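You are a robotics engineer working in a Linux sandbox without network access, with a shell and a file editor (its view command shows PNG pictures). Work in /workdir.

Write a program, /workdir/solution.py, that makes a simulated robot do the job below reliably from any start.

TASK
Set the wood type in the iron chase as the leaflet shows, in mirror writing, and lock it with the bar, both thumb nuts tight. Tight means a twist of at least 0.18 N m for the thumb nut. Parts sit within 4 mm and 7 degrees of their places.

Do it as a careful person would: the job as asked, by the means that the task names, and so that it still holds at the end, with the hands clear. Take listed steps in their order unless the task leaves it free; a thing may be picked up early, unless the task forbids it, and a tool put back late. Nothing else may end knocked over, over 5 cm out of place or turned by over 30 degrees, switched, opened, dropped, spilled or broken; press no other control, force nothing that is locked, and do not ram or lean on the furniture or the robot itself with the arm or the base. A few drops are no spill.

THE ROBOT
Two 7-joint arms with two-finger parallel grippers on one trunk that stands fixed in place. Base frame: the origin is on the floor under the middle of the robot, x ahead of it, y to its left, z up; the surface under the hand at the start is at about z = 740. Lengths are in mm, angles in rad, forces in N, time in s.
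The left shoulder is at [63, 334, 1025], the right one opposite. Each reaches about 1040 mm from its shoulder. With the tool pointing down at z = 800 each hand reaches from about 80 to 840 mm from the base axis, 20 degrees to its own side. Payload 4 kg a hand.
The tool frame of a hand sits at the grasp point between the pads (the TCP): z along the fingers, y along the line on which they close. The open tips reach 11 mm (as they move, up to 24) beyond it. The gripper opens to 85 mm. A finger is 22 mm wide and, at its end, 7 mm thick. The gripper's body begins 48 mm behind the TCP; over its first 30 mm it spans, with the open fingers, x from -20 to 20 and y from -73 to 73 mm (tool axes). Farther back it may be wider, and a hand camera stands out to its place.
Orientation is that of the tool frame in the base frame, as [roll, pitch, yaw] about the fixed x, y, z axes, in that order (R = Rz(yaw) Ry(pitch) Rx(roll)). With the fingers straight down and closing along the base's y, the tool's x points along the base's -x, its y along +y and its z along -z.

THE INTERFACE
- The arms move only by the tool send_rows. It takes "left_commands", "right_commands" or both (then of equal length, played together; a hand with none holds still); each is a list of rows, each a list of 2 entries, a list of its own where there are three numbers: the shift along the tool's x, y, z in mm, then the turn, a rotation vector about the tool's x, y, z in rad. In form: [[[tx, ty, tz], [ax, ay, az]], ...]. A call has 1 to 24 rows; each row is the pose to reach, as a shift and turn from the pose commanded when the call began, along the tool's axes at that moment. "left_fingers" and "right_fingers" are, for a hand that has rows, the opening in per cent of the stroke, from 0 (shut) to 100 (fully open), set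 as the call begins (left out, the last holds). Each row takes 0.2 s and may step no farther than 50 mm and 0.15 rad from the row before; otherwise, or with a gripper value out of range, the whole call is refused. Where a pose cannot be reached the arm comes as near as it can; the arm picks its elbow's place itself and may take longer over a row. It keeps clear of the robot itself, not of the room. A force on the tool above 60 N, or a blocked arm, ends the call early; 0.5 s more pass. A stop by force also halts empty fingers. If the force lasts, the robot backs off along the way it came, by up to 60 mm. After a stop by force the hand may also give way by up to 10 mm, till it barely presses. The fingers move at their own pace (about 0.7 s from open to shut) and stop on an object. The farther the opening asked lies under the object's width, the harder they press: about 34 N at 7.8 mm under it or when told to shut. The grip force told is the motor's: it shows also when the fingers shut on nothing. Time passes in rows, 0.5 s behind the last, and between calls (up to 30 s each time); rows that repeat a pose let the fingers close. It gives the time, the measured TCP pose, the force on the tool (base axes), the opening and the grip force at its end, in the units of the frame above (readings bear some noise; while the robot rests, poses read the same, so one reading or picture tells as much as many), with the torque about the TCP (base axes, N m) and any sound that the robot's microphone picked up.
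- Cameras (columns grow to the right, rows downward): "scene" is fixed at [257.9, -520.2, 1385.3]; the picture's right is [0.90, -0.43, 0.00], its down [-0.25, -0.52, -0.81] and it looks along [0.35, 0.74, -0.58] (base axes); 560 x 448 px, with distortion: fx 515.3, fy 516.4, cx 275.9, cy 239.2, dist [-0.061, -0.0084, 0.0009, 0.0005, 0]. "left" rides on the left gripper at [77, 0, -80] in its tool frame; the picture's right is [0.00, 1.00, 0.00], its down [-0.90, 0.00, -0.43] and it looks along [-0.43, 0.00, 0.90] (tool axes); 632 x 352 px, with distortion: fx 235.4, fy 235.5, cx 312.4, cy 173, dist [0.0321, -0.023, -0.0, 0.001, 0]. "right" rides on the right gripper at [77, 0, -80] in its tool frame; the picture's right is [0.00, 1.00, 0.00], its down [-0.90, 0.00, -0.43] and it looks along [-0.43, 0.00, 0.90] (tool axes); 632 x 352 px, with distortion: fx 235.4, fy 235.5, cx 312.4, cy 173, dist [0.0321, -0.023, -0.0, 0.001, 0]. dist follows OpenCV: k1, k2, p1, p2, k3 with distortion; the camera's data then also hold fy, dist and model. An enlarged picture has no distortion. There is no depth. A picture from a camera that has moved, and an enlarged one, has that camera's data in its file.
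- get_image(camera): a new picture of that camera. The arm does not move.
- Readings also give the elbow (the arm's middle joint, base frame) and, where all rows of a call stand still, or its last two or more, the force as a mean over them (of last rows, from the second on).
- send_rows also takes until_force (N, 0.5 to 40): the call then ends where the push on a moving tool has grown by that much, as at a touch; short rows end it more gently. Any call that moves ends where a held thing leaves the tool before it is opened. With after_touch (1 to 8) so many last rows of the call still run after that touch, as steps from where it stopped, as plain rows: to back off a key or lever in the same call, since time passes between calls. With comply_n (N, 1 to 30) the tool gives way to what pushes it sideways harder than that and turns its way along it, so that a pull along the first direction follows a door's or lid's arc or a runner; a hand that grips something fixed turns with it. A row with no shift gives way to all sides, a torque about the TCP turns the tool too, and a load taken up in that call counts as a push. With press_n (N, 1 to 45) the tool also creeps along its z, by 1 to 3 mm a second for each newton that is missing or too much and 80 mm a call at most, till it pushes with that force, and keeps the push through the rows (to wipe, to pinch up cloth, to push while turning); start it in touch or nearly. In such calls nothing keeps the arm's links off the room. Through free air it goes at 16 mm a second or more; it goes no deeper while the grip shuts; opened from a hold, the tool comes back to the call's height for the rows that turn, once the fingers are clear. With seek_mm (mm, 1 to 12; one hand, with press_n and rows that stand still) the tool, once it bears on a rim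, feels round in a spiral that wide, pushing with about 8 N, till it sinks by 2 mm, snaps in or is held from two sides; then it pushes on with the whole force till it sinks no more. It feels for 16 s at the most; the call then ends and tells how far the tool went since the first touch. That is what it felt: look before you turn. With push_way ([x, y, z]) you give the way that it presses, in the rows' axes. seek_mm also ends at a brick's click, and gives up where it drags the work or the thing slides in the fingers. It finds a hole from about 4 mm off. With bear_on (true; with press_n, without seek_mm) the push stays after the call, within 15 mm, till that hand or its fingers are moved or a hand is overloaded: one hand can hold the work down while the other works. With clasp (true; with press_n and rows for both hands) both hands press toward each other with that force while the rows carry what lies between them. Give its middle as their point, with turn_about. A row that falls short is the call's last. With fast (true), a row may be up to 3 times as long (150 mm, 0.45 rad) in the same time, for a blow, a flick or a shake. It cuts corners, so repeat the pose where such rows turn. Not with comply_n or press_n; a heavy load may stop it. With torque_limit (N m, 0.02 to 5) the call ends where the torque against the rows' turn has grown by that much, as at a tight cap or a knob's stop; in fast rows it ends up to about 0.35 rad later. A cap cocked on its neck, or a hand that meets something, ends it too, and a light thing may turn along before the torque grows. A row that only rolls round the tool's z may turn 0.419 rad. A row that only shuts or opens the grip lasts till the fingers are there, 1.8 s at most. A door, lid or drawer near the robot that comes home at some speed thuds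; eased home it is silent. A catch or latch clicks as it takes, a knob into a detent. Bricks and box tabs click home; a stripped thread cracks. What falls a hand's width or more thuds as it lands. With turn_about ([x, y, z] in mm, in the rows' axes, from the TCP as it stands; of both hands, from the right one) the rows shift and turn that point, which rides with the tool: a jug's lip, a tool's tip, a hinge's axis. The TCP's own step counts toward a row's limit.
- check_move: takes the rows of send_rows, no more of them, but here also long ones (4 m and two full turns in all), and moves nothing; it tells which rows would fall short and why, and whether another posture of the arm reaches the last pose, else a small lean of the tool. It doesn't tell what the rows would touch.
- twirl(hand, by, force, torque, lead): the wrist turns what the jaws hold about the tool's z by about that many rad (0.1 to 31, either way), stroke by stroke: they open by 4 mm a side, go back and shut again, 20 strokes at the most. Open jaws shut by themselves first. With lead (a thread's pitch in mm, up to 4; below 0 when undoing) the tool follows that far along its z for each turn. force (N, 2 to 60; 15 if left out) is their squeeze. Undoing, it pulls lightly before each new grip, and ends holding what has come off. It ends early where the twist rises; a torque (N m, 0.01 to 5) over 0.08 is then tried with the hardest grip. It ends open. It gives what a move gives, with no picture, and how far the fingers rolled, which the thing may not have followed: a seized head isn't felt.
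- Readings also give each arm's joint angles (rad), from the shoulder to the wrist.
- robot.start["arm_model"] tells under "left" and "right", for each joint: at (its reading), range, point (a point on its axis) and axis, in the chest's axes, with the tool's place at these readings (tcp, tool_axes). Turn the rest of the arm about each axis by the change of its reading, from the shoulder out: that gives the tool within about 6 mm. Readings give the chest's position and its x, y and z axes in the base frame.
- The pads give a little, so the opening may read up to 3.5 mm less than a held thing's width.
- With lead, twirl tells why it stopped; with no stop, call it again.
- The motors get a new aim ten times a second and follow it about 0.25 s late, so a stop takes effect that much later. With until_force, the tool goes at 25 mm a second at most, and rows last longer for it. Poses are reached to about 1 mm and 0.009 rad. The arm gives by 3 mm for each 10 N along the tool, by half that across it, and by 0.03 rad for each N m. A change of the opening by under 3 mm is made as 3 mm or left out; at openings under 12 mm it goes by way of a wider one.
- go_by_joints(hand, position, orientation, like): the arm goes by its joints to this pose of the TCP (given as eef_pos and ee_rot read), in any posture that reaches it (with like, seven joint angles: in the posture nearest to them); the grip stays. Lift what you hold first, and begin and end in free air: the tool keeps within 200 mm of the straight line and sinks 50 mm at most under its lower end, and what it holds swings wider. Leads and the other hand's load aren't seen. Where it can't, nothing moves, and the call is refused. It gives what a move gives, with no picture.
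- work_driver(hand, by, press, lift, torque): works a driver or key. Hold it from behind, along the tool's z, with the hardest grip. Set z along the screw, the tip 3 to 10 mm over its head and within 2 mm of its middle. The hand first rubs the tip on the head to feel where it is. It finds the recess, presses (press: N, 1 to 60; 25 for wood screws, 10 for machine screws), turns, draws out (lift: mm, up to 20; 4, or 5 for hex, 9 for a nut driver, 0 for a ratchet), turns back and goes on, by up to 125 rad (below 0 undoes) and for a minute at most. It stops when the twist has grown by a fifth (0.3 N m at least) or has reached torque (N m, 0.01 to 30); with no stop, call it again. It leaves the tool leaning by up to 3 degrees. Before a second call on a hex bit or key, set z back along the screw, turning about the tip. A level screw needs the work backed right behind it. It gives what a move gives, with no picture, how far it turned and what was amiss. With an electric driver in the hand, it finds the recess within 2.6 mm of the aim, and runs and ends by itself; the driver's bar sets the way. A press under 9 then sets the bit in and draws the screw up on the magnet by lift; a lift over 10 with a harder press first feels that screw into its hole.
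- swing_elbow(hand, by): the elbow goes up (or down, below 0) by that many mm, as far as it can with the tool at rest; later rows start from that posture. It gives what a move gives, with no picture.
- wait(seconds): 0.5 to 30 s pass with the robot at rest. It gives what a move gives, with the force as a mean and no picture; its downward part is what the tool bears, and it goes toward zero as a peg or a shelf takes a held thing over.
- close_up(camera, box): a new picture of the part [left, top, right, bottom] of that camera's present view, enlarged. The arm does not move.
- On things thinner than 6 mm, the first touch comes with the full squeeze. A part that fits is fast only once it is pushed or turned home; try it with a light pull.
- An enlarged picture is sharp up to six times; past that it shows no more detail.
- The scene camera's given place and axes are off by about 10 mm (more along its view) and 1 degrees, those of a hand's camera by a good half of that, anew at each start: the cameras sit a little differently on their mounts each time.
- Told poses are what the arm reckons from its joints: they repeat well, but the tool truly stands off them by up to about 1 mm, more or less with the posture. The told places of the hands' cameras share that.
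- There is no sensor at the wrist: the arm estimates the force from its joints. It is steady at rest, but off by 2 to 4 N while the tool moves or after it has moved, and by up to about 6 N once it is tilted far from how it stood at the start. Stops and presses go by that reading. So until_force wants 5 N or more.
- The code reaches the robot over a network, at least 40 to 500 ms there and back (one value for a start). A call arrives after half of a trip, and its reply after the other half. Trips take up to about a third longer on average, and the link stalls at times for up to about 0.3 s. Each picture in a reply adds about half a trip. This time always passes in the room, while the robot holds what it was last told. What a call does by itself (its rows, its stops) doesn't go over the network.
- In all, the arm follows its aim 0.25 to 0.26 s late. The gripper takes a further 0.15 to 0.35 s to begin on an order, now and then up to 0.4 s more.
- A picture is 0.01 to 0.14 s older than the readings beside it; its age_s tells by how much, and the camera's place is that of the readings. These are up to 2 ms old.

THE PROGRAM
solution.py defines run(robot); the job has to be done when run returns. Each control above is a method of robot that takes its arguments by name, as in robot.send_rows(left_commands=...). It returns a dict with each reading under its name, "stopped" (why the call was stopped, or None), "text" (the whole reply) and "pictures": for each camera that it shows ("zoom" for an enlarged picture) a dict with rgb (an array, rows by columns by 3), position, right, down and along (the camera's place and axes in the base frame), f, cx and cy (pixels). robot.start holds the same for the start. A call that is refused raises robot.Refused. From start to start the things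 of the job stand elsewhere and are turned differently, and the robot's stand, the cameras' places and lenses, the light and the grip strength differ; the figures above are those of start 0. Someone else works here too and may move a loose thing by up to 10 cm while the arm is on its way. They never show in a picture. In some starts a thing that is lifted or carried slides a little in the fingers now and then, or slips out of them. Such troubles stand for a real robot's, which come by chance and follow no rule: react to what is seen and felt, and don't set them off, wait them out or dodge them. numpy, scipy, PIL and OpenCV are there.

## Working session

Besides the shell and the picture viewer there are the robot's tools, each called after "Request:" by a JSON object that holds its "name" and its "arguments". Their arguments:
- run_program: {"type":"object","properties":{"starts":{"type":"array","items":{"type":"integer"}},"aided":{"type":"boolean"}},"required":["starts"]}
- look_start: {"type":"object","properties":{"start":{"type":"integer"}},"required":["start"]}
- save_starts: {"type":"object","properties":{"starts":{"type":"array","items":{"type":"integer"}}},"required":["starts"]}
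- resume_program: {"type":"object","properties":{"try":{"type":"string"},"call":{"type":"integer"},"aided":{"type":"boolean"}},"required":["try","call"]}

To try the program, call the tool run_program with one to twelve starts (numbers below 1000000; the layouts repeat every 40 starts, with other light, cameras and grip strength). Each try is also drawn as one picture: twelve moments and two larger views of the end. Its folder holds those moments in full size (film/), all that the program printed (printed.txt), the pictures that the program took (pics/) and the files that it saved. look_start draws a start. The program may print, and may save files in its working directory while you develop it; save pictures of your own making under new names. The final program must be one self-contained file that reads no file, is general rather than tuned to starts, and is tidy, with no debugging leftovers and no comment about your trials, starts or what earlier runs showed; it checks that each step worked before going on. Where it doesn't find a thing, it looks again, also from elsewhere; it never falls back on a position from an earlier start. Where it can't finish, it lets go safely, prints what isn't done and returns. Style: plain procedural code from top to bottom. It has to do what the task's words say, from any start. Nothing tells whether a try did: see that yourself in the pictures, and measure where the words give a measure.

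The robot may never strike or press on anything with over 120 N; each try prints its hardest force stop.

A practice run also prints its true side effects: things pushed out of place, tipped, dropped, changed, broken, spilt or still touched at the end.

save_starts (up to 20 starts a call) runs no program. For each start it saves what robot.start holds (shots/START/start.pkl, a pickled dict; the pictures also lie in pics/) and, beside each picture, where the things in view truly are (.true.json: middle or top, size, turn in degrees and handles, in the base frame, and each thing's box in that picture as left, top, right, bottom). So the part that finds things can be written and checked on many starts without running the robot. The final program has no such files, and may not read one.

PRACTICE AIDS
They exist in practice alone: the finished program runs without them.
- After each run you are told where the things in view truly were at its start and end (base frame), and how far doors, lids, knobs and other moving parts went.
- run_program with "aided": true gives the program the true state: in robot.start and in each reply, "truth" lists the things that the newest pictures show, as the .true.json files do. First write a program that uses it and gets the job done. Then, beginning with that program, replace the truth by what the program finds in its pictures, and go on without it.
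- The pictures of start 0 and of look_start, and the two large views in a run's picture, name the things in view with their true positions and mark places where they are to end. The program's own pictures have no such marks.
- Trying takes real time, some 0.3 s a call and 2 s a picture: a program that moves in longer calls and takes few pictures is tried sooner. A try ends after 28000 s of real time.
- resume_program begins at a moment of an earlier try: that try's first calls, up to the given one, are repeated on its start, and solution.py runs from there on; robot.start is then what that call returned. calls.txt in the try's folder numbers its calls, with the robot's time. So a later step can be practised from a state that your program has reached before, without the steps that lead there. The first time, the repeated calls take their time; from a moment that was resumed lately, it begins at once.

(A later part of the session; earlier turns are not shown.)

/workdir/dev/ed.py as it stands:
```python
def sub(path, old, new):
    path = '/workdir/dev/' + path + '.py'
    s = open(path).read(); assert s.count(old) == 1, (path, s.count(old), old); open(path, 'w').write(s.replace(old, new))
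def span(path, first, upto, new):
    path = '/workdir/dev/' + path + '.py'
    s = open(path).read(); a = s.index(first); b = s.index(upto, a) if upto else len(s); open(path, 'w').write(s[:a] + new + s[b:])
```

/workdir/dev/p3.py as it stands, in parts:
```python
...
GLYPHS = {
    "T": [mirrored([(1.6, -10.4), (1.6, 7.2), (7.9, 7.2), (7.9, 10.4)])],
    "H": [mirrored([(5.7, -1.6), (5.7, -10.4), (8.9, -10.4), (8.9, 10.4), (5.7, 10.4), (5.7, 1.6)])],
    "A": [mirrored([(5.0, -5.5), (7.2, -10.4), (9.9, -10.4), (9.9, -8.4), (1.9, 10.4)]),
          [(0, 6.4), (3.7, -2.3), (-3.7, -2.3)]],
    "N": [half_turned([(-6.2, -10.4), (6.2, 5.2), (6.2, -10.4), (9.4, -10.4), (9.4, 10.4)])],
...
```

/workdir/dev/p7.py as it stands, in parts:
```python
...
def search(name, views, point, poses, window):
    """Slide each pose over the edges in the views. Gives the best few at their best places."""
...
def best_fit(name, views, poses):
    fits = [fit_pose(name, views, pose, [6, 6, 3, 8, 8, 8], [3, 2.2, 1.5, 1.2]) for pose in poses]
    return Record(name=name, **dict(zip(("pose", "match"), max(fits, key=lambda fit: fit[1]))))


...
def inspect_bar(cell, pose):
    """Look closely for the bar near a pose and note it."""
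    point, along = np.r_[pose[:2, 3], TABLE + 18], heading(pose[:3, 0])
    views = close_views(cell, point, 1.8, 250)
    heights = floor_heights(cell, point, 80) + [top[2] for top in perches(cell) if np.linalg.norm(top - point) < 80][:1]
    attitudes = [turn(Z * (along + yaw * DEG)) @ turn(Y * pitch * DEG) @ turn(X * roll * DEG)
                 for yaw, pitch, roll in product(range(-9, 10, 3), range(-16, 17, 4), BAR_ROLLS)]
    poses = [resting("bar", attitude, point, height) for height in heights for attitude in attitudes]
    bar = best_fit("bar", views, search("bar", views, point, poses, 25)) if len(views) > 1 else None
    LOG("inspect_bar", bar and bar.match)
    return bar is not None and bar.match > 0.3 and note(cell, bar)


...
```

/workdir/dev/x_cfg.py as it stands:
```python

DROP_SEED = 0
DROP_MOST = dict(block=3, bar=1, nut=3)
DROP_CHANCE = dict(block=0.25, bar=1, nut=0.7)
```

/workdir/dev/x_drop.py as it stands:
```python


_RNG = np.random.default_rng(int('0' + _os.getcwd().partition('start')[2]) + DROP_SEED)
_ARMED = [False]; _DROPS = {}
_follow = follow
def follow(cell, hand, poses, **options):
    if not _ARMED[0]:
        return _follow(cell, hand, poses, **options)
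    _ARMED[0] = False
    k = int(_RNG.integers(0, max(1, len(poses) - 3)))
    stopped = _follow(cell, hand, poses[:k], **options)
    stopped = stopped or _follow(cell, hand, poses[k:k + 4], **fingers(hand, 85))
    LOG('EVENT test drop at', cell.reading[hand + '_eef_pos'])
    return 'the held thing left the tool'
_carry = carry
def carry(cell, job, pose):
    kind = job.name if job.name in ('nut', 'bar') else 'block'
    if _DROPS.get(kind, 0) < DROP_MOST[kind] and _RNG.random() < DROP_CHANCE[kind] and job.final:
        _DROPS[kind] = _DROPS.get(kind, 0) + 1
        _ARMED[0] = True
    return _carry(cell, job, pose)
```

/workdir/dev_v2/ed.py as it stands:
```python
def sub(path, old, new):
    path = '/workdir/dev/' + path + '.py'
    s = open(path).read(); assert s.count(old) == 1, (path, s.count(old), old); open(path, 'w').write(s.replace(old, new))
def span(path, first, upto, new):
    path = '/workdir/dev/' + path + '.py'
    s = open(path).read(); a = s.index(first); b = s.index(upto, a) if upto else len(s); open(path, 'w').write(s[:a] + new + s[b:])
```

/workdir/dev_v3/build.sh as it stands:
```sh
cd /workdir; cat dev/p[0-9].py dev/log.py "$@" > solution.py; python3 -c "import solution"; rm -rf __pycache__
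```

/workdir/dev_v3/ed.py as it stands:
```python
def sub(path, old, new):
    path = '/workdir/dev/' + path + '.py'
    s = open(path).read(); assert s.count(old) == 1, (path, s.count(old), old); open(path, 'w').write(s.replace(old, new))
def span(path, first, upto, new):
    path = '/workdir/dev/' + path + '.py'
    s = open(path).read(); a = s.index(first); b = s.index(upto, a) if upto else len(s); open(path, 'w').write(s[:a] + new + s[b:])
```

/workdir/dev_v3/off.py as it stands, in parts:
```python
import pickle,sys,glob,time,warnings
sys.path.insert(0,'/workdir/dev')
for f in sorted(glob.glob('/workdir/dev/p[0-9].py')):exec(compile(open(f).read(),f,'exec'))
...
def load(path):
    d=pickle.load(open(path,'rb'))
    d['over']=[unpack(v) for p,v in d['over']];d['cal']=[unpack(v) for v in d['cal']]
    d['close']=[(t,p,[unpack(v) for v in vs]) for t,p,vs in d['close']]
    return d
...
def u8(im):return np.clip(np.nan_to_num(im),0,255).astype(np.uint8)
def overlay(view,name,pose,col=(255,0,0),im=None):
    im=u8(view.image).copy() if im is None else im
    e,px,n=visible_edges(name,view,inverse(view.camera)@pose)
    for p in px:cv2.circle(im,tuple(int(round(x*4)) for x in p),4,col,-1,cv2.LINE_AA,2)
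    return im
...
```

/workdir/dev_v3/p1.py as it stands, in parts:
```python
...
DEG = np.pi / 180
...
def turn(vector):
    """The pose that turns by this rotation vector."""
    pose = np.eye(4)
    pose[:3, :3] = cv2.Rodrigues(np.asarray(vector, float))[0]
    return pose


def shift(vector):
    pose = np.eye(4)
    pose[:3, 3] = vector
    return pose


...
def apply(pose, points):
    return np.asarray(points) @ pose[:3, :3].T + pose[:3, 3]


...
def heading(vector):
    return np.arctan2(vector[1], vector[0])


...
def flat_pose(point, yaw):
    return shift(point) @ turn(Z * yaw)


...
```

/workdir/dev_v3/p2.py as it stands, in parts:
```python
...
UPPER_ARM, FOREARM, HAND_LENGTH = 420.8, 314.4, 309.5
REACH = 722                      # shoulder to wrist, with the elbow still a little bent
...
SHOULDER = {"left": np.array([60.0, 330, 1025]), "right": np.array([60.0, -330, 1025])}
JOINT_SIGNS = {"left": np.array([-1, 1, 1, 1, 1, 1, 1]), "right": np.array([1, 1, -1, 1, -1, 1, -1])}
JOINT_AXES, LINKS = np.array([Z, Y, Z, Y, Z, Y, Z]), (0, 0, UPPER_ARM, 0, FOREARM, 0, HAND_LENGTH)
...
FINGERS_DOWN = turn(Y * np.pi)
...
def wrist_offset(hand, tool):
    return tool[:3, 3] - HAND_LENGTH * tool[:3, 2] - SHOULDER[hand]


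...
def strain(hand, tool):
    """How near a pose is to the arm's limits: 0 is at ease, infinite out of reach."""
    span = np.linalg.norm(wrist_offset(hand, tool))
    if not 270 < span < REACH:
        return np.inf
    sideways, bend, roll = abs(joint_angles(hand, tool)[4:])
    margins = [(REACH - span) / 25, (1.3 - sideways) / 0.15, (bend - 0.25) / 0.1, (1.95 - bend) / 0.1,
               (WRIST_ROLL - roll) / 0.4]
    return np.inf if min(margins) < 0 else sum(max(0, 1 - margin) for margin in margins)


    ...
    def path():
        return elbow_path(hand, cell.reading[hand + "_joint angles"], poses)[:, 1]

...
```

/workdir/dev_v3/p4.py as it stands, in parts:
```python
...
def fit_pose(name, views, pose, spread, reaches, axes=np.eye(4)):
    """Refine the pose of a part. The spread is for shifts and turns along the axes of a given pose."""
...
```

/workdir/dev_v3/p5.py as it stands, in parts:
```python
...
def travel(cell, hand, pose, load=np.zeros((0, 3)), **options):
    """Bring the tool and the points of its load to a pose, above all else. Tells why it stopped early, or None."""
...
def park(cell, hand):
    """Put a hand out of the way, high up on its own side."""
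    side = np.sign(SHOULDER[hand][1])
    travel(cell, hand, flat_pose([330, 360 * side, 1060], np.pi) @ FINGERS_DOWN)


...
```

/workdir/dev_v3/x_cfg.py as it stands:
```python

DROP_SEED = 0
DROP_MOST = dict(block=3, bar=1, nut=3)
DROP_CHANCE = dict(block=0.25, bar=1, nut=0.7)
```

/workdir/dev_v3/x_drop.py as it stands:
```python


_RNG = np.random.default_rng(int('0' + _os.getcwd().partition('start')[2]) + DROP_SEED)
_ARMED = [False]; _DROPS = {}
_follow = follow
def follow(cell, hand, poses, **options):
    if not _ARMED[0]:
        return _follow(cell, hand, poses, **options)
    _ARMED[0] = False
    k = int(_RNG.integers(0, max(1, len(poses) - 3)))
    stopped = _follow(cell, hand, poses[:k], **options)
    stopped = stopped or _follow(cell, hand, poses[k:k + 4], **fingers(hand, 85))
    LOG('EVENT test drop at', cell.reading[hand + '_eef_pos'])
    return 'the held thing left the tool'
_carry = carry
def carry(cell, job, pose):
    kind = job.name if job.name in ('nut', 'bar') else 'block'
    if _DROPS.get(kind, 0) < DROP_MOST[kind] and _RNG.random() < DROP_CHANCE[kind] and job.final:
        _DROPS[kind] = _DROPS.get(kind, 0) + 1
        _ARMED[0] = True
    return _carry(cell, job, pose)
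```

View /tmp/o1.png

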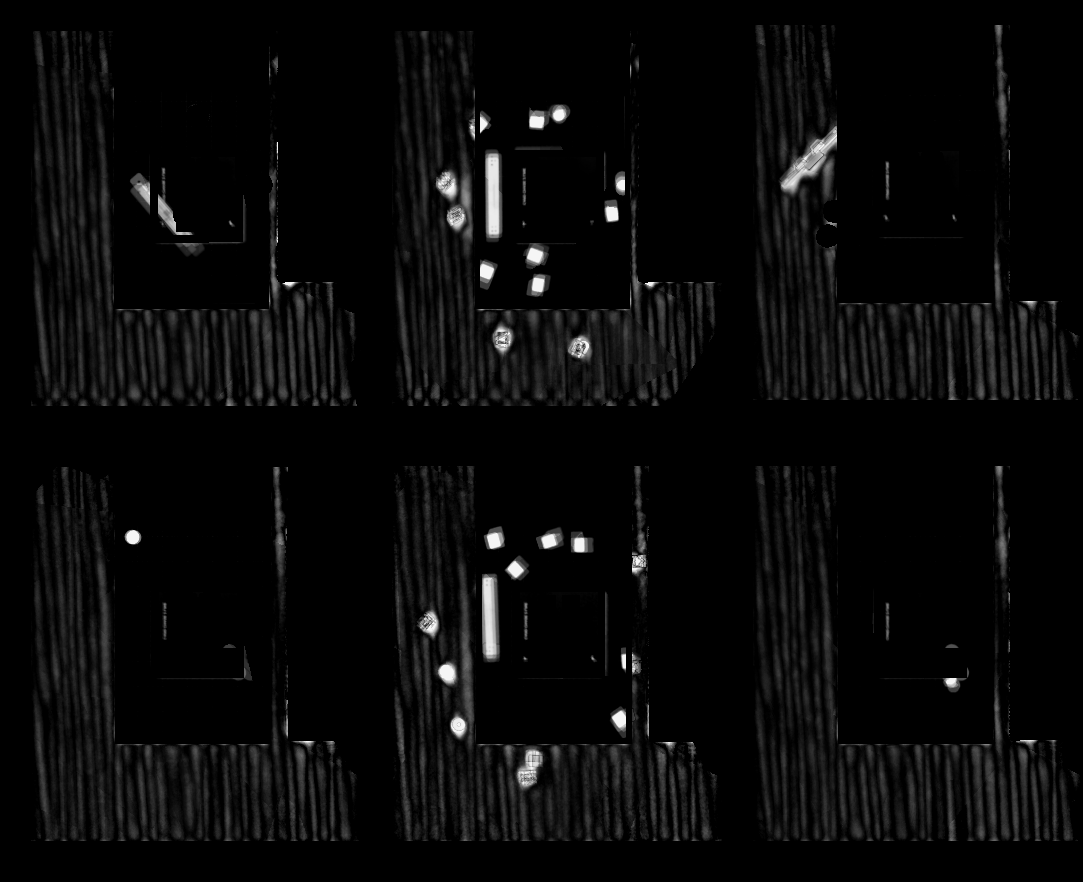

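```bash
cd /workdir; export OMP_NUM_THREADS=1; python3 - <<'E'
import sys; sys.path.insert(0,'/workdir/dev')
from ed import *
sub('p2','''JOINT_SIGNS = {''','''PARKED = {"left": np.array([330.0, 360, 1060]), "right": np.array([330.0, -360, 1060])}
JOINT_SIGNS = {''')
sub('p2','''    """How near a pose is to the arm's limits: 0 is at ease, infinite out of reach."""
    span = np.linalg.norm(wrist_offset(hand, tool))
    if not 270 < span < REACH:
        return np.inf
''','''    """How near a pose is to the arm's limits: 0 is at ease, infinite out of reach or at the other, parked arm."""
    wrist, other = wrist_offset(hand, tool), PARKED[hand] * [1, -1, 1]
    span = np.linalg.norm(wrist)
    if not 270 < span < REACH or np.linalg.norm((SHOULDER[hand] + wrist - other)[:2]) < 200:
        return np.inf
''')
sub('p5','''    side = np.sign(SHOULDER[hand][1])
    travel(cell, hand, flat_pose([330, 360 * side, 1060], np.pi) @ FINGERS_DOWN)''','''    travel(cell, hand, flat_pose(PARKED[hand], np.pi) @ FINGERS_DOWN)''')
E
grep -n "^8[0-9][0-9] \|^7[5-9][0-9] " runs/034_start47/log.txt | cut -c1-140 | tail -22; awk '$3>815 && $3<880' runs/034_start47/trace.txt | cut -c1-200 | head -20
cat > /tmp/o6.py <<'E'
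exec(open('/workdir/dev/off.py').read())
S=pickle.load(open('/tmp/barsets.pkl','rb'))
for run,vs,p,tilt,m in S:
    cell=Record(**pickle.load(open(sorted(glob.glob('/workdir/runs/'+('034_start46' if run=='46' else run)+'/cell*.pkl'))[-1],'rb')))
    cell.parts=[q for q in cell.parts if q.name in GLYPHS]
    close_views=lambda *a:vs
    out=[]
    for dx,da in ((0,0),(12,5),(45,0),(0,40)):
        got=[]
        def LOG(*a,**k):got.append(a)
        note=lambda c,b:got.append(b)
        t=time.time();inspect_bar(cell,flat_pose(p[:3,3]+dx*p[:3,0],heading(p[:3,0])+da*DEG))
        out.append((round(got[0][1],2),len(got)>1 and (round(float(np.linalg.norm(got[1].pose[:3,3]-p[:3,3])),1),round(np.degrees(np.arccos(got[1].pose[2,2]))))))
    print(run,tilt,round(m,2),out,round(time.time()-t,1),flush=True)
E
timeout 550 python3 /tmp/o6.py
```

```text
141:759 surveying 489  
142:770 inspect_bar 0.39  
143:770 note ('bar', array([513.6,  79.4, 761.6]), 115, 0.39) True  
144:770 plan bar bar [513.63  79.38 761.64] ('left', False, 26.5, 42.0, 20)  
145:778 pick bar left [ 0.43 -0.57 -0.11] m0.43 #61
146:791 grip bar [-0.59  0.    0.16] [ 0.02 -1.72  0.28] m0.44 #62
147:814 inspect_bar 0.46  
148:814 note ('bar', array([425. , 284. , 751.2]), 90, 0.46) True  
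149:814 plan bar bar [425.   283.97 751.25] ('right', False, 18.4, 42.0, 40)  
150:825 EVENT ow 17 (row 17: the arm would meet the other arm; short by 10.0 mm and 0.017 rad)  
151:825 EVENT refused go_by_joints it found no way there; nothing moved  
152:825 pick bar right [-0.16 -0.02  0.04] m0.39 #63
153:850 surveying 542  
154:865 inspect_bar 0.51  
155:865 note ('bar', array([424.9, 284.4, 751.4]), 90, 0.51) True  
156:865 plan bar bar [424.85 284.4  751.41] ('right', False, 18.8, 42.0, 40)  
157:878 EVENT ow 5 (row 5: the arm would meet the other arm; short by 10.0 mm and 0.052 rad)  
158:878 EVENT refused go_by_joints it found no way there; nothing moved  
159:878 pick bar right [ 1.38 -0.05  0.25] m0.48 #64
520 send_rows 819.6 left [329.7, 360.6, 1060.7] [3.141, -0.002, -0.002] [0.098, -0.089, 0.195, 1.895, 0.017, 1.332, 0.094] [23.9, 339.1, 1444.0] [1.2, 1.8, -1.6] 85.0
521 send_rows 824.6 right [376.8, 273.9, 853.3] [-3.133, -0.864, -0.005] [1.311, 1.04, -0.264, 1.199, 1.236, 1.201, -2.107] [159.0, 18.0, 1239.1] [0.0, -1.1, 0.3] 50.4
524 send_rows 830.1 right [328.3, -359.4, 1060.1] [3.139, -0.002, -0.005] [0.04, -0.089, 0.138, 1.899, 0.014, 1.332, 0.089] [23.0, -337.0, 1443.9] [0.0, -0.7, 0.5] 50.0
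525 send_rows 830.9 left [302.5, 361.1, 1075.0] [-3.14, -0.002, -0.112] [0.195, -0.171, 0.267, 1.913, 0.045, 1.391, 0.171] [-7.1, 349.0, 1440.2] [2.4, 2.3, 0.8] 85.0
527 send_rows 832.9 left [326.2, 179.7, 1074.4] [3.142, -0.004, -0.744] [0.463, -0.007, -0.045, 1.775, -0.002, 1.37, 0.236] [60.0, 336.1, 1446.1] [0.1, -1.4, 0.6] 85.0
529 send_rows 835.0 left [352.1, -31.3, 1074.4] [3.138, 0.0, -1.103] [0.735, 0.384, -0.236, 1.299, 0.084, 1.47, 0.141] [180.2, 229.1, 1414.9] [0.8, 2.6, -0.5] 85.0
531 send_rows 836.9 left [534.5, -41.4, 1074.2] [3.138, -0.002, -0.865] [0.628, 0.775, -0.105, 0.616, 0.072, 1.752, 0.176] [301.1, 162.2, 1326.0] [1.9, 1.5, -1.4] 85.0
533 send_rows 839.6 left [516.2, 166.0, 1074.8] [-3.141, -0.001, -0.551] [0.316, 0.421, -0.042, 1.23, 0.017, 1.489, 0.195] [223.9, 282.0, 1408.9] [-0.2, 0.4, -1.6] 85.0
535 send_rows 841.5 left [503.3, 363.0, 1074.1] [3.136, -0.003, -0.136] [-0.003, 0.318, 0.112, 1.384, -0.042, 1.44, 0.253] [192.1, 335.9, 1424.0] [0.8, -0.3, -2.2] 85.0
537 send_rows 844.2 left [683.4, 363.5, 1076.0] [3.14, 0.0, -0.147] [-0.035, 0.878, 0.113, 0.396, -0.093, 1.871, 0.227] [384.1, 347.1, 1293.0] [2.0, 0.1, -1.2] 85.0
539 send_rows 846.3 left [708.6, 155.2, 1058.5] [-3.101, -0.204, -0.464] [0.278, 0.778, 0.052, 0.672, -0.042, 1.484, 0.216] [346.0, 253.9, 1323.9] [1.1, -3.0, -2.8] 85.0
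541 send_rows 849.9 left [805.9, -50.8, 1056.3] [-2.632, -0.389, -1.527] [0.421, 0.962, -0.122, 0.487, 0.051, 1.068, 0.956] [377.1, 193.9, 1265.9] [2.8, -1.4, 1.0] 85.0
543 send_rows 857.1 left [328.4, 371.5, 902.0] [3.14, 0.002, 0.745] [0.216, 0.136, 0.424, 2.265, -0.086, 0.754, -0.478] [119.1, 323.0, 1440.9] [2.2, -0.4, 0.8] 85.0
544 go_by_joints 859.1 left [328.4, 371.3, 901.9] [3.14, 0.0, 0.745] [-0.147, 0.136, 0.016, 2.257, -0.007, 0.749, -0.579] [116.0, 344.1, 1441.9] [2.1, -0.9, 1.5] 85.0
546 send_rows 860.8 left [345.1, 250.3, 933.0] [3.14, -0.004, 0.398] [0.113, 0.133, -0.173, 2.129, 0.031, 0.88, -0.703] [115.0, 329.0, 1442.2] [3.1, 2.7, -1.6] 85.0
548 send_rows 863.2 left [288.9, 205.1, 902.3] [-3.14, 0.002, -0.648] [0.161, 0.134, -0.372, 2.271, 0.075, 0.749, 0.063] [113.9, 327.0, 1442.0] [2.7, -1.2, -0.2] 85.0
549 go_by_joints 865.0 left [288.9, 205.0, 902.5] [-3.14, 0.002, -0.644] [0.429, 0.117, -0.073, 2.279, 0.016, 0.747, 0.131] [105.9, 315.2, 1442.9] [2.7, -2.3, 0.1] 85.0
551 send_rows 870.7 left [330.8, 359.9, 1060.3] [3.141, -0.002, 0.004] [0.12, -0.087, 0.215, 1.895, 0.019, 1.33, 0.084] [25.0, 340.0, 1444.0] [-0.4, -0.7, -3.0] 85.0
552 send_rows 876.2 right [369.5, 173.5, 885.8] [2.71, 0.604, 2.459] [1.119, 0.796, -0.412, 1.569, 1.21, 1.121, 0.443] [196.1, -64.0, 1321.0] [-0.8, -1.8, -0.4] 50.4
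553 send_rows 878.0 right [376.8, 274.9, 852.6] [3.084, 0.864, 3.063] [1.265, 1.066, -0.367, 1.178, 1.307, 1.269, 0.977] [176.0, 18.0, 1230.1] [-1.1, 0.3, -0.3] 50.4
030_start42 0.0 0.67 [(0.78, (0.0, 1)), (0.78, (0.0, 1)), (0.51, (16.0, 0)), (0.13, False)] 6.5
030_start42 179.0 0.51 [(0.7, (0.2, 180)), (0.7, (0.2, 180)), (0.37, (47.4, 180)), (0.13, False)] 4.5
034_start40 0.0 0.69 [(0.82, (0.2, 0)), (0.82, (0.2, 0)), (0.51, (18.4, 0)), (0.13, False)] 4.6
034_start43 0.0 0.67 [(0.8, (0.2, 0)), (0.8, (0.2, 0)), (0.43, (19.8, 0)), (0.14, False)] 3.1
034_start43 5.0 0.63 [(0.78, (0.2, 5)), (0.78, (0.2, 5)), (0.46, (17.0, 5)), (0.13, False)] 6.9
034_start45 0.0 0.64 [(0.81, (0.3, 0)), (0.81, (0.3, 0)), (0.52, (17.5, 0)), (0.13, False)] 5.1
034_start45 16.0 0.25 [(0.65, (3.7, 16)), (0.65, (3.7, 16)), (0.36, (15.1, 15)), (0.23, False)] 5.4
034_start46 90.0 0.39 [(0.45, (0.9, 93)), (0.45, (0.9, 93)), (0.28, False), (0.13, False)] 4.0
034_start47 0.0 0.66 [(0.78, (0.1, 0)), (0.78, (0.1, 0)), (0.49, (19.1, 1)), (0.15, False)] 4.1
034_start47 115.0 0.39 [(0.48, (0.4, 115)), (0.48, (0.3, 115)), (0.24, False), (0.14, False)] 4.0
034_start47 90.0 0.46 [(0.62, (0.5, 91)), (0.62, (0.5, 91)), (0.25, False), (0.09, False)] 2.7
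034_start48 11.0 0.4 [(0.47, (5.2, 11)), (0.47, (5.2, 11)), (0.34, (11.8, 10)), (0.12, False)] 4.2
034_start48 2.0 0.48 [(0.53, (0.4, 0)), (0.54, (0.4, 0)), (0.36, (10.6, 0)), (0.11, False)] 2.9
46 96 0.31 [(0.35, (1.0, 101)), (0.33, (2.4, 108)), (0.22, False), (0.08, False)] 4.1
```

```bash
cd /workdir; export OMP_NUM_THREADS=1; python3 - <<'E'
import sys; sys.path.insert(0,'/workdir/dev')
from ed import *
sub('p2','''    wrist, other = wrist_offset(hand, tool), PARKED[hand] * [1, -1, 1]
    span = np.linalg.norm(wrist)
    if not 270 < span < REACH or np.linalg.norm((SHOULDER[hand] + wrist - other)[:2]) < 200:
''','''    span = np.linalg.norm(wrist_offset(hand, tool))
    ahead, across, _ = apply(tool, -Z * HAND_LENGTH) - PARKED[hand] * [1, -1, 1]
    if not 270 < span < REACH or np.hypot(max(0, ahead), across) < 200:
''')
sub('p7','''    bar = best_fit("bar", views, search("bar", views, point, poses, 25)) if len(views) > 1 else None
    LOG("inspect_bar", bar and bar.match)
    return bar is not None and bar.match > 0.3 and note(cell, bar)
''','''    first = best_fit("bar", views, search("bar", views, point, poses, 25)).pose
    bar = best_fit("bar", views, [first] + search("bar", views, first[:3, 3], [first], 60))
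    LOG("inspect_bar", bar.match)
    return bar.match > 0.27 and note(cell, bar)
''')
sub('p7','''    views = close_views(cell, point, 1.8, 250)
''','''    views = close_views(cell, point, 1.8, 250)
    if len(views) < 2:
        return False
''')
E
timeout 550 python3 /tmp/o6.py | cut -c1-170
cat > /tmp/o7.py <<'E'
exec(open('/workdir/dev/off.py').read())
S=pickle.load(open('/tmp/barsets.pkl','rb'))
ims=[]
for k in (-1,-3):
    run,vs,p,tilt,m=S[k]
    p=best_fit('bar',vs,[p@turn(X*a*DEG)@shift(Z*d) for a in (-8,0,8) for d in (-2,0,2)]).pose
    print([round(fit_pose('bar',[v],p,[3,3,.5,.5,.5,2],[3,2.2,1.5,1.2])[1],2) for v in vs])
    ims+= [np.hstack([u8(v.image) for v in vs]),np.hstack([overlay(v,'bar',p) for v in vs])]
Image.fromarray(np.vstack(ims)).save('/tmp/o2.png')
E
python3 /tmp/o7.py
```

```text
030_start42 0.0 0.67 [(0.78, (0.0, 1)), (0.78, (0.0, 1)), (0.78, (0.0, 1)), (0.14, False)] 4.5
030_start42 179.0 0.51 [(0.7, (0.2, 180)), (0.7, (0.2, 180)), (0.7, (0.2, 180)), (0.14, False)] 4.2
034_start40 0.0 0.69 [(0.82, (0.2, 0)), (0.82, (0.2, 0)), (0.81, (0.2, 0)), (0.14, False)] 7.3
034_start43 0.0 0.67 [(0.79, (0.2, 0)), (0.79, (0.2, 0)), (0.79, (0.2, 0)), (0.14, False)] 4.7
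034_start43 5.0 0.63 [(0.78, (0.2, 5)), (0.78, (0.2, 5)), (0.78, (0.2, 5)), (0.13, False)] 7.7
034_start45 0.0 0.64 [(0.81, (0.3, 0)), (0.81, (0.3, 0)), (0.81, (0.3, 0)), (0.13, False)] 5.3
034_start45 16.0 0.25 [(0.65, (3.7, 16)), (0.65, (3.7, 16)), (0.64, (3.6, 16)), (0.23, False)] 8.2
034_start46 90.0 0.39 [(0.45, (0.9, 93)), (0.45, (0.9, 93)), (0.28, (13.0, 1)), (0.14, False)] 7.6
034_start47 0.0 0.66 [(0.78, (0.1, 0)), (0.78, (0.1, 0)), (0.78, (0.1, 0)), (0.14, False)] 5.1
034_start47 115.0 0.39 [(0.48, (0.4, 115)), (0.48, (0.4, 115)), (0.25, False), (0.14, False)] 4.8
034_start47 90.0 0.46 [(0.61, (0.5, 91)), (0.61, (0.5, 91)), (0.43, (1.6, 99)), (0.09, False)] 3.3
034_start48 11.0 0.4 [(0.47, (5.0, 11)), (0.47, (5.0, 11)), (0.44, (2.8, 11)), (0.12, False)] 3.2
034_start48 2.0 0.48 [(0.54, (0.4, 0)), (0.53, (0.4, 0)), (0.53, (0.4, 0)), (0.11, False)] 3.5
46 96 0.31 [(0.47, (1.6, 104)), (0.47, (1.6, 104)), (0.22, False), (0.08, False)] 4.6
[0.59, 0.45, 0.49]
[0.38, 0.61, 0.53]
```

View /tmp/o2.png

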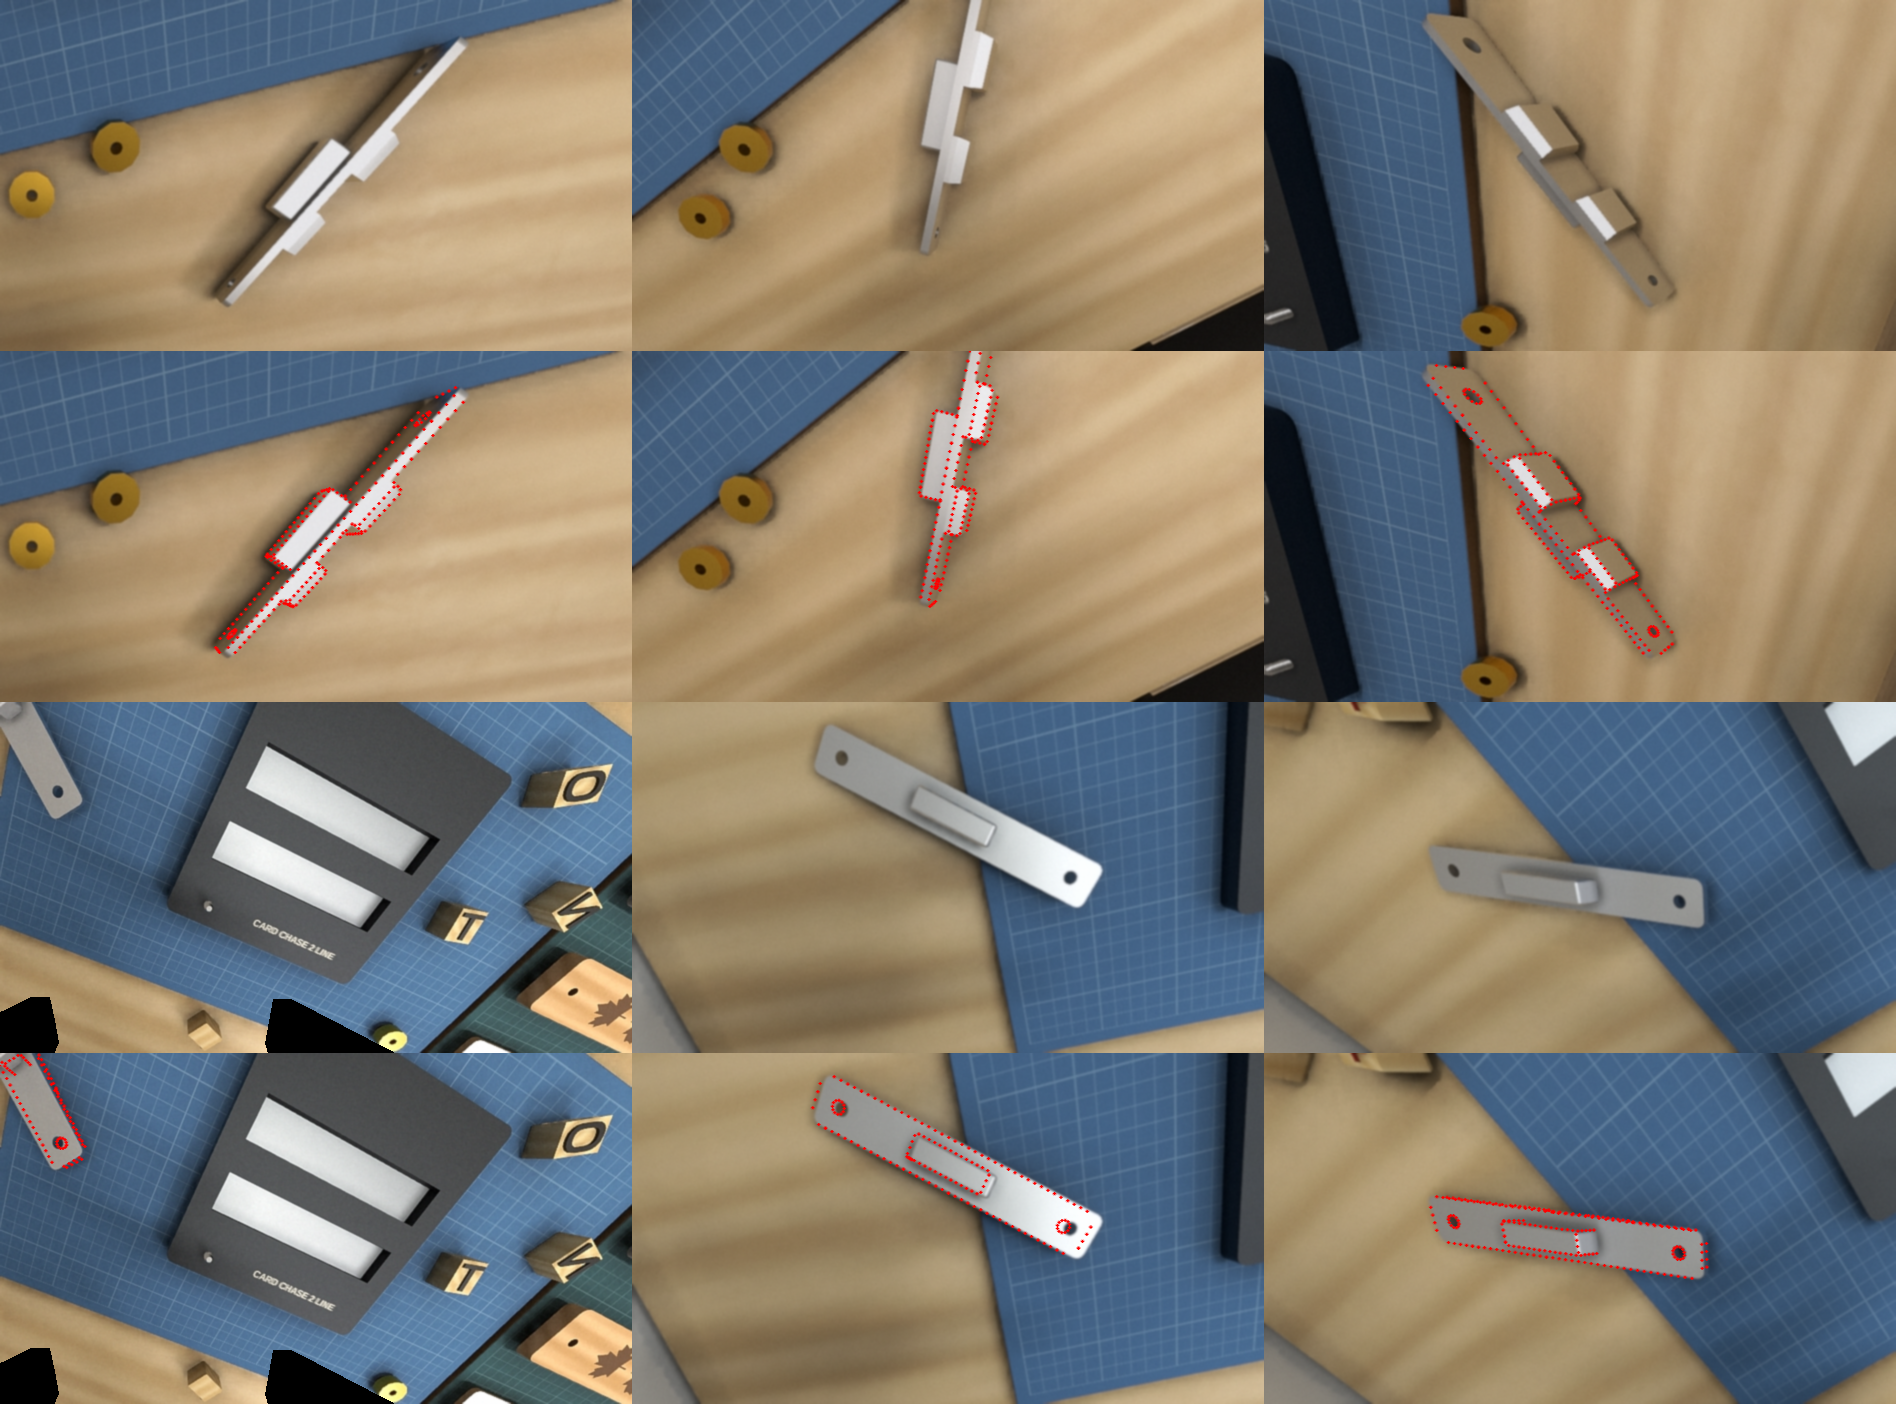

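```bash
cd /workdir; python3 - <<'E'
import sys; sys.path.insert(0,'/workdir/dev')
from ed import *
sub('p7','bar.match > 0.27','bar.match > 0.32')
sub('p7','search("bar", views, point, poses, 25)','search("bar", views, point, poses, 32)')
E
sh dev/build.sh dev/x_cfg.py dev/x_drop.py
```

```text
(no output)
```

Request:
{"name": "run_program", "arguments": {"starts": [40,46,47,49,51,52]}}

```text
start 40: the program ran to its end; ended at 1888 s after 920 calls; force stops 0; side effects: none; picture: runs/035_start40/film.png
truly, at the start (base frame, mm): iron chase middle [633.0, 72.0, 763.0], turned -90.0 degrees; letter t block middle [430.0, 110.0, 752.0], turned 60.0 degrees; letter h block middle [591.0, -76.0, 761.0], turned -85.0 degrees; letter a block middle [523.0, 356.0, 752.0], turned 87.0 degrees; letter n block middle [588.0, 190.0, 761.0], turned 111.0 degrees; letter k block middle [742.0, 109.0, 761.0], turned -8.0 degrees; red leaf block middle [490.0, 223.0, 761.0], turned 112.0 degrees; letter y block middle [477.0, -70.0, 761.0], turned 42.0 degrees; letter o block middle [594.0, 249.0, 761.0], turned -170.0 degrees; letter u block middle [676.0, 373.0, 752.0], turned 27.0 degrees; green leaf block middle [409.0, 43.0, 752.0], turned -41.0 degrees; locking bar middle [505.0, 73.0, 763.0], turned 0.0 degrees; thumb nut middle [763.0, 50.0, 757.0], turned -36.0 degrees; thumb nut middle [635.0, -89.0, 757.0], turned -97.0 degrees; blue project board middle [623.0, 72.0, 744.0], turned -90.0 degrees; yellow leaf blotter middle [527.0, -263.0, 763.0], turned -90.0 degrees
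truly, at the end (base frame, mm): iron chase middle [633.0, 72.0, 763.0], turned -90.0 degrees; letter t block middle [657.0, 14.0, 769.0], turned -90.0 degrees; letter h block middle [657.0, 35.0, 769.0], turned -90.0 degrees; letter a block middle [657.0, 58.0, 769.0], turned -90.0 degrees; letter n block middle [657.0, 81.0, 769.0], turned 90.0 degrees; letter k block middle [657.0, 104.0, 769.0], turned -90.0 degrees; red leaf block middle [609.0, 16.0, 769.0], turned -90.0 degrees; letter y block middle [609.0, 38.0, 769.0], turned -90.0 degrees; letter o block middle [609.0, 60.0, 769.0], turned 90.0 degrees; letter u block middle [609.0, 80.0, 769.0], turned -90.0 degrees; green leaf block middle [609.0, 103.0, 769.0], turned -90.0 degrees; locking bar middle [557.0, 95.0, 777.0], turned -84.0 degrees; thumb nut middle [763.0, 49.0, 757.0], turned -36.0 degrees; thumb nut middle [635.0, -89.0, 757.0], turned -97.0 degrees; wing nut middle [530.0, -392.0, 758.0], turned 0.0 degrees; yellow leaf blotter middle [527.0, -263.0, 763.0], turned -90.0 degrees
Not finished: a part would not go to its place: bar. Not set: bar. Nuts tight: 0 of 2.

start 46: the program ran to its end; ended at 1682 s after 941 calls; force stops 0; side effects: none; picture: runs/035_start46/film.png
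truly, at the start (base frame, mm): iron chase middle [635.0, 60.0, 763.0], turned -90.0 degrees; letter t block middle [725.0, 174.0, 761.0], turned 16.0 degrees; letter h block middle [640.0, -110.0, 761.0], turned -111.0 degrees; letter a block middle [520.0, 140.0, 761.0], turned -107.0 degrees; letter n block middle [750.0, -139.0, 761.0], turned 177.0 degrees; letter k block middle [665.0, 366.0, 752.0], turned -165.0 degrees; red leaf block middle [535.0, 367.0, 752.0], turned 78.0 degrees; letter y block middle [503.0, -135.0, 761.0], turned 58.0 degrees; letter o block middle [418.0, 27.0, 752.0], turned -151.0 degrees; letter u block middle [555.0, 296.0, 756.0], turned -158.0 degrees; green leaf block middle [486.0, -31.0, 761.0], turned 110.0 degrees; locking bar middle [800.0, 179.0, 752.0], turned 179.0 degrees; thumb nut middle [466.0, 102.0, 749.0], turned -174.0 degrees; thumb nut middle [451.0, 152.0, 748.0], turned 4.0 degrees; blue project board middle [625.0, 60.0, 744.0], turned -90.0 degrees; yellow leaf blotter middle [527.0, -263.0, 763.0], turned -90.0 degrees
truly, at the end (base frame, mm): iron chase middle [635.0, 60.0, 763.0], turned -90.0 degrees; letter t block middle [659.0, 2.0, 769.0], turned -90.0 degrees; letter h block middle [659.0, 23.0, 769.0], turned -90.0 degrees; letter a block middle [659.0, 46.0, 769.0], turned -90.0 degrees; letter n block middle [659.0, 70.0, 769.0], turned -90.0 degrees; letter k block middle [659.0, 92.0, 769.0], turned -90.0 degrees; red leaf block middle [611.0, 4.0, 769.0], turned -90.0 degrees; letter y block middle [611.0, 27.0, 769.0], turned -90.0 degrees; letter o block middle [611.0, 48.0, 769.0], turned 90.0 degrees; letter u block middle [611.0, 68.0, 769.0], turned -90.0 degrees; green leaf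 block middle [611.0, 90.0, 769.0], turned -90.0 degrees; locking bar middle [800.0, 179.0, 752.0], turned 179.0 degrees; thumb nut middle [466.0, 102.0, 749.0], turned -174.0 degrees; thumb nut middle [451.0, 152.0, 748.0], turned 4.0 degrees; wing nut middle [530.0, -392.0, 758.0], turned 0.0 degrees; yellow leaf blotter middle [527.0, -263.0, 763.0], turned -90.0 degrees
Not finished: a part would not go to its place: bar. Not set: bar. Nuts tight: 0 of 2.

start 47: the program ran to its end; ended at 1565 s after 829 calls; force stops 0; side effects: none; picture: runs/035_start47/film.png
truly, at the start (base frame, mm): iron chase middle [635.0, 60.0, 763.0], turned -90.0 degrees; letter t block middle [516.0, 269.0, 761.0], turned -13.0 degrees; letter h block middle [416.0, 87.0, 752.0], turned 146.0 degrees; letter a block middle [443.0, -57.0, 752.0], turned -37.0 degrees; letter n block middle [493.0, -62.0, 761.0], turned 117.0 degrees; letter k block middle [736.0, 196.0, 761.0], turned -23.0 degrees; red leaf block middle [619.0, 318.0, 752.0], turned 117.0 degrees; letter y block middle [785.0, -50.0, 757.0], turned 62.0 degrees; letter o block middle [585.0, 228.0, 761.0], turned -59.0 degrees; letter u block middle [434.0, 222.0, 752.0], turned -40.0 degrees; green leaf block middle [768.0, 84.0, 761.0], turned -70.0 degrees; locking bar middle [507.0, 60.0, 763.0], turned 0.0 degrees; thumb nut middle [405.0, 143.0, 748.0], turned -98.0 degrees; thumb nut middle [355.0, -22.0, 748.0], turned -160.0 degrees; yellow leaf blotter middle [527.0, -263.0, 763.0], turned -90.0 degrees; press lid middle [625.0, -263.0, 767.0], turned -90.0 degrees
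truly, at the end (base frame, mm): iron chase middle [635.0, 60.0, 763.0], turned -90.0 degrees; letter t block middle [659.0, 2.0, 769.0], turned -90.0 degrees; letter h block middle [659.0, 23.0, 769.0], turned 90.0 degrees; letter a block middle [659.0, 46.0, 769.0], turned -90.0 degrees; letter n block middle [660.0, 69.0, 769.0], turned -90.0 degrees; letter k block middle [659.0, 92.0, 769.0], turned -90.0 degrees; red leaf block middle [611.0, 4.0, 769.0], turned -90.0 degrees; letter y block middle [611.0, 26.0, 769.0], turned -90.0 degrees; letter o block middle [611.0, 48.0, 769.0], turned 90.0 degrees; letter u block middle [611.0, 68.0, 769.0], turned -90.0 degrees; green leaf block middle [611.0, 90.0, 769.0], turned -90.0 degrees; locking bar middle [508.0, 81.0, 760.0], turned 174.0 degrees; thumb nut middle [405.0, 143.0, 748.0], turned -98.0 degrees; thumb nut middle [355.0, -22.0, 748.0], turned -160.0 degrees; wing nut middle [530.0, -392.0, 758.0], turned 0.0 degrees; yellow leaf blotter middle [527.0, -263.0, 763.0], turned -90.0 degrees
Not finished: a part would not go to its place: bar. Not set: bar. Nuts tight: 0 of 2.

start 49: the program ran to its end; ended at 2123 s after 1243 calls; force stops 0; side effects: none; picture: runs/035_start49/film.png
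truly, at the start (base frame, mm): iron chase middle [635.0, 60.0, 763.0], turned -90.0 degrees; letter t block middle [623.0, 221.0, 761.0], turned -41.0 degrees; letter h block middle [437.0, -141.0, 752.0], turned -110.0 degrees; letter a block middle [789.0, 241.0, 756.0], turned 87.0 degrees; letter n block middle [751.0, -51.0, 761.0], turned -63.0 degrees; letter k block middle [759.0, 39.0, 761.0], turned 128.0 degrees; red leaf block middle [747.0, 112.0, 761.0], turned 84.0 degrees; letter y block middle [589.0, -137.0, 761.0], turned 129.0 degrees; letter o block middle [649.0, -72.0, 761.0], turned 33.0 degrees; letter u block middle [575.0, 350.0, 752.0], turned 152.0 degrees; green leaf block middle [803.0, 153.0, 752.0], turned 35.0 degrees; locking bar middle [455.0, -32.0, 760.0], turned -54.0 degrees; thumb nut middle [635.0, 346.0, 748.0], turned 131.0 degrees; thumb nut middle [422.0, 156.0, 748.0], turned 35.0 degrees; yellow leaf blotter middle [527.0, -263.0, 763.0], turned -90.0 degrees; press lid middle [625.0, -263.0, 767.0], turned -90.0 degrees
truly, at the end (base frame, mm): iron chase middle [635.0, 60.0, 763.0], turned -90.0 degrees; letter t block middle [659.0, 2.0, 769.0], turned -90.0 degrees; letter h block middle [659.0, 23.0, 769.0], turned -90.0 degrees; letter a block middle [659.0, 46.0, 769.0], turned -90.0 degrees; letter n block middle [659.0, 69.0, 769.0], turned -90.0 degrees; letter k block middle [659.0, 92.0, 769.0], turned -90.0 degrees; red leaf block middle [611.0, 4.0, 769.0], turned -90.0 degrees; letter y block middle [611.0, 26.0, 769.0], turned -90.0 degrees; letter o block middle [611.0, 48.0, 769.0], turned -90.0 degrees; letter u block middle [611.0, 68.0, 769.0], turned -90.0 degrees; green leaf block middle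 [611.0, 91.0, 769.0], turned -90.0 degrees; locking bar middle [634.0, 115.0, 772.0], turned 90.0 degrees; thumb nut middle [703.0, 115.0, 785.0], turned 171.0 degrees; thumb nut middle [567.0, 115.0, 785.0], turned 33.0 degrees; wing nut middle [530.0, -392.0, 758.0], turned 0.0 degrees; yellow leaf blotter middle [527.0, -263.0, 763.0], turned -90.0 degrees
Not finished: a part cannot be found: nut. Not set: none. Nuts tight: 0 of 2.

start 51: the program ran to its end; ended at 2140 s after 1139 calls; force stops 0; side effects: none; picture: runs/035_start51/film.png
truly, at the start (base frame, mm): iron chase middle [689.0, 63.0, 763.0], turned 14.0 degrees; letter t block middle [553.0, 343.0, 752.0], turned -124.0 degrees; letter h block middle [571.0, -109.0, 761.0], turned -104.0 degrees; letter a block middle [703.0, 329.0, 752.0], turned 123.0 degrees; letter n block middle [689.0, -107.0, 761.0], turned -94.0 degrees; letter k block middle [391.0, 228.0, 752.0], turned 71.0 degrees; red leaf block middle [769.0, 206.0, 761.0], turned -145.0 degrees; letter y block middle [489.0, -105.0, 761.0], turned 88.0 degrees; letter o block middle [551.0, 83.0, 761.0], turned 78.0 degrees; letter u block middle [663.0, 237.0, 761.0], turned -69.0 degrees; green leaf block middle [414.0, 24.0, 752.0], turned -138.0 degrees; locking bar middle [507.0, 60.0, 763.0], turned 0.0 degrees; thumb nut middle [508.0, 259.0, 757.0], turned 66.0 degrees; thumb nut middle [413.0, 146.0, 748.0], turned -174.0 degrees; yellow leaf blotter middle [527.0, -263.0, 763.0], turned -90.0 degrees; blue project board middle [625.0, 60.0, 744.0], turned -90.0 degrees
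truly, at the end (base frame, mm): iron chase middle [691.0, 63.0, 763.0], turned 14.0 degrees; letter t block middle [741.0, 100.0, 769.0], turned 14.0 degrees; letter h block middle [721.0, 95.0, 769.0], turned 14.0 degrees; letter a block middle [699.0, 90.0, 769.0], turned 14.0 degrees; letter n block middle [676.0, 85.0, 769.0], turned 14.0 degrees; letter k block middle [654.0, 79.0, 769.0], turned 14.0 degrees; red leaf block middle [751.0, 54.0, 769.0], turned 14.0 degrees; letter y block middle [729.0, 48.0, 769.0], turned 14.0 degrees; letter o block middle [708.0, 43.0, 769.0], turned -166.0 degrees; letter u block middle [688.0, 38.0, 769.0], turned 14.0 degrees; green leaf block middle [667.0, 33.0, 769.0], turned 14.0 degrees; locking bar middle [637.0, 50.0, 772.0], turned -166.0 degrees; thumb nut middle [621.0, 116.0, 780.0], turned -69.0 degrees; thumb nut middle [653.0, -16.0, 780.0], turned -165.0 degrees; wing nut middle [530.0, -392.0, 758.0], turned 0.0 degrees; yellow leaf blotter middle [527.0, -263.0, 763.0], turned -90.0 degrees
The type is set and locked, both thumb nuts tight.

start 52: the program ran to its end; ended at 2188 s after 1041 calls; force stops 0; side effects: none; picture: runs/035_start52/film.png
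truly, at the start (base frame, mm): iron chase middle [609.0, 78.0, 763.0], turned 90.0 degrees; letter t block middle [803.0, 125.0, 750.0], turned -107.0 degrees; letter h block middle [691.0, -132.0, 761.0], turned -115.0 degrees; letter a block middle [524.0, 268.0, 761.0], turned 47.0 degrees; letter n block middle [752.0, 83.0, 761.0], turned -81.0 degrees; letter k block middle [391.0, 204.0, 752.0], turned -166.0 degrees; red leaf block middle [476.0, 264.0, 761.0], turned -154.0 degrees; letter y block middle [495.0, -123.0, 761.0], turned -136.0 degrees; letter o block middle [749.0, 218.0, 761.0], turned 114.0 degrees; letter u block middle [597.0, 333.0, 752.0], turned 106.0 degrees; green leaf block middle [454.0, 100.0, 752.0], turned 55.0 degrees; locking bar middle [390.0, 78.0, 754.0], turned -167.0 degrees; thumb nut middle [755.0, 29.0, 757.0], turned -42.0 degrees; thumb nut middle [494.0, 179.0, 757.0], turned 170.0 degrees; blue project board middle [625.0, 60.0, 744.0], turned -90.0 degrees; yellow leaf blotter middle [527.0, -263.0, 763.0], turned -90.0 degrees
truly, at the end (base frame, mm): iron chase middle [609.0, 79.0, 763.0], turned 90.0 degrees; letter t block middle [585.0, 137.0, 769.0], turned 90.0 degrees; letter h block middle [585.0, 116.0, 769.0], turned 90.0 degrees; letter a block middle [585.0, 93.0, 769.0], turned 90.0 degrees; letter n block middle [585.0, 69.0, 769.0], turned -90.0 degrees; letter k block middle [585.0, 47.0, 769.0], turned 90.0 degrees; red leaf block middle [633.0, 135.0, 769.0], turned 90.0 degrees; letter y block middle [633.0, 112.0, 769.0], turned 90.0 degrees; letter o block middle [633.0, 91.0, 769.0], turned -90.0 degrees; letter u block middle [633.0, 71.0, 769.0], turned 90.0 degrees; green leaf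 block middle [634.0, 48.0, 769.0], turned 90.0 degrees; locking bar middle [609.0, 24.0, 772.0], turned 90.0 degrees; thumb nut middle [677.0, 23.0, 780.0], turned 100.0 degrees; thumb nut middle [541.0, 23.0, 780.0], turned 55.0 degrees; wing nut middle [530.0, -392.0, 758.0], turned 0.0 degrees; yellow leaf blotter middle [527.0, -263.0, 763.0], turned -90.0 degrees
The type is set and locked, both thumb nuts tight.
```

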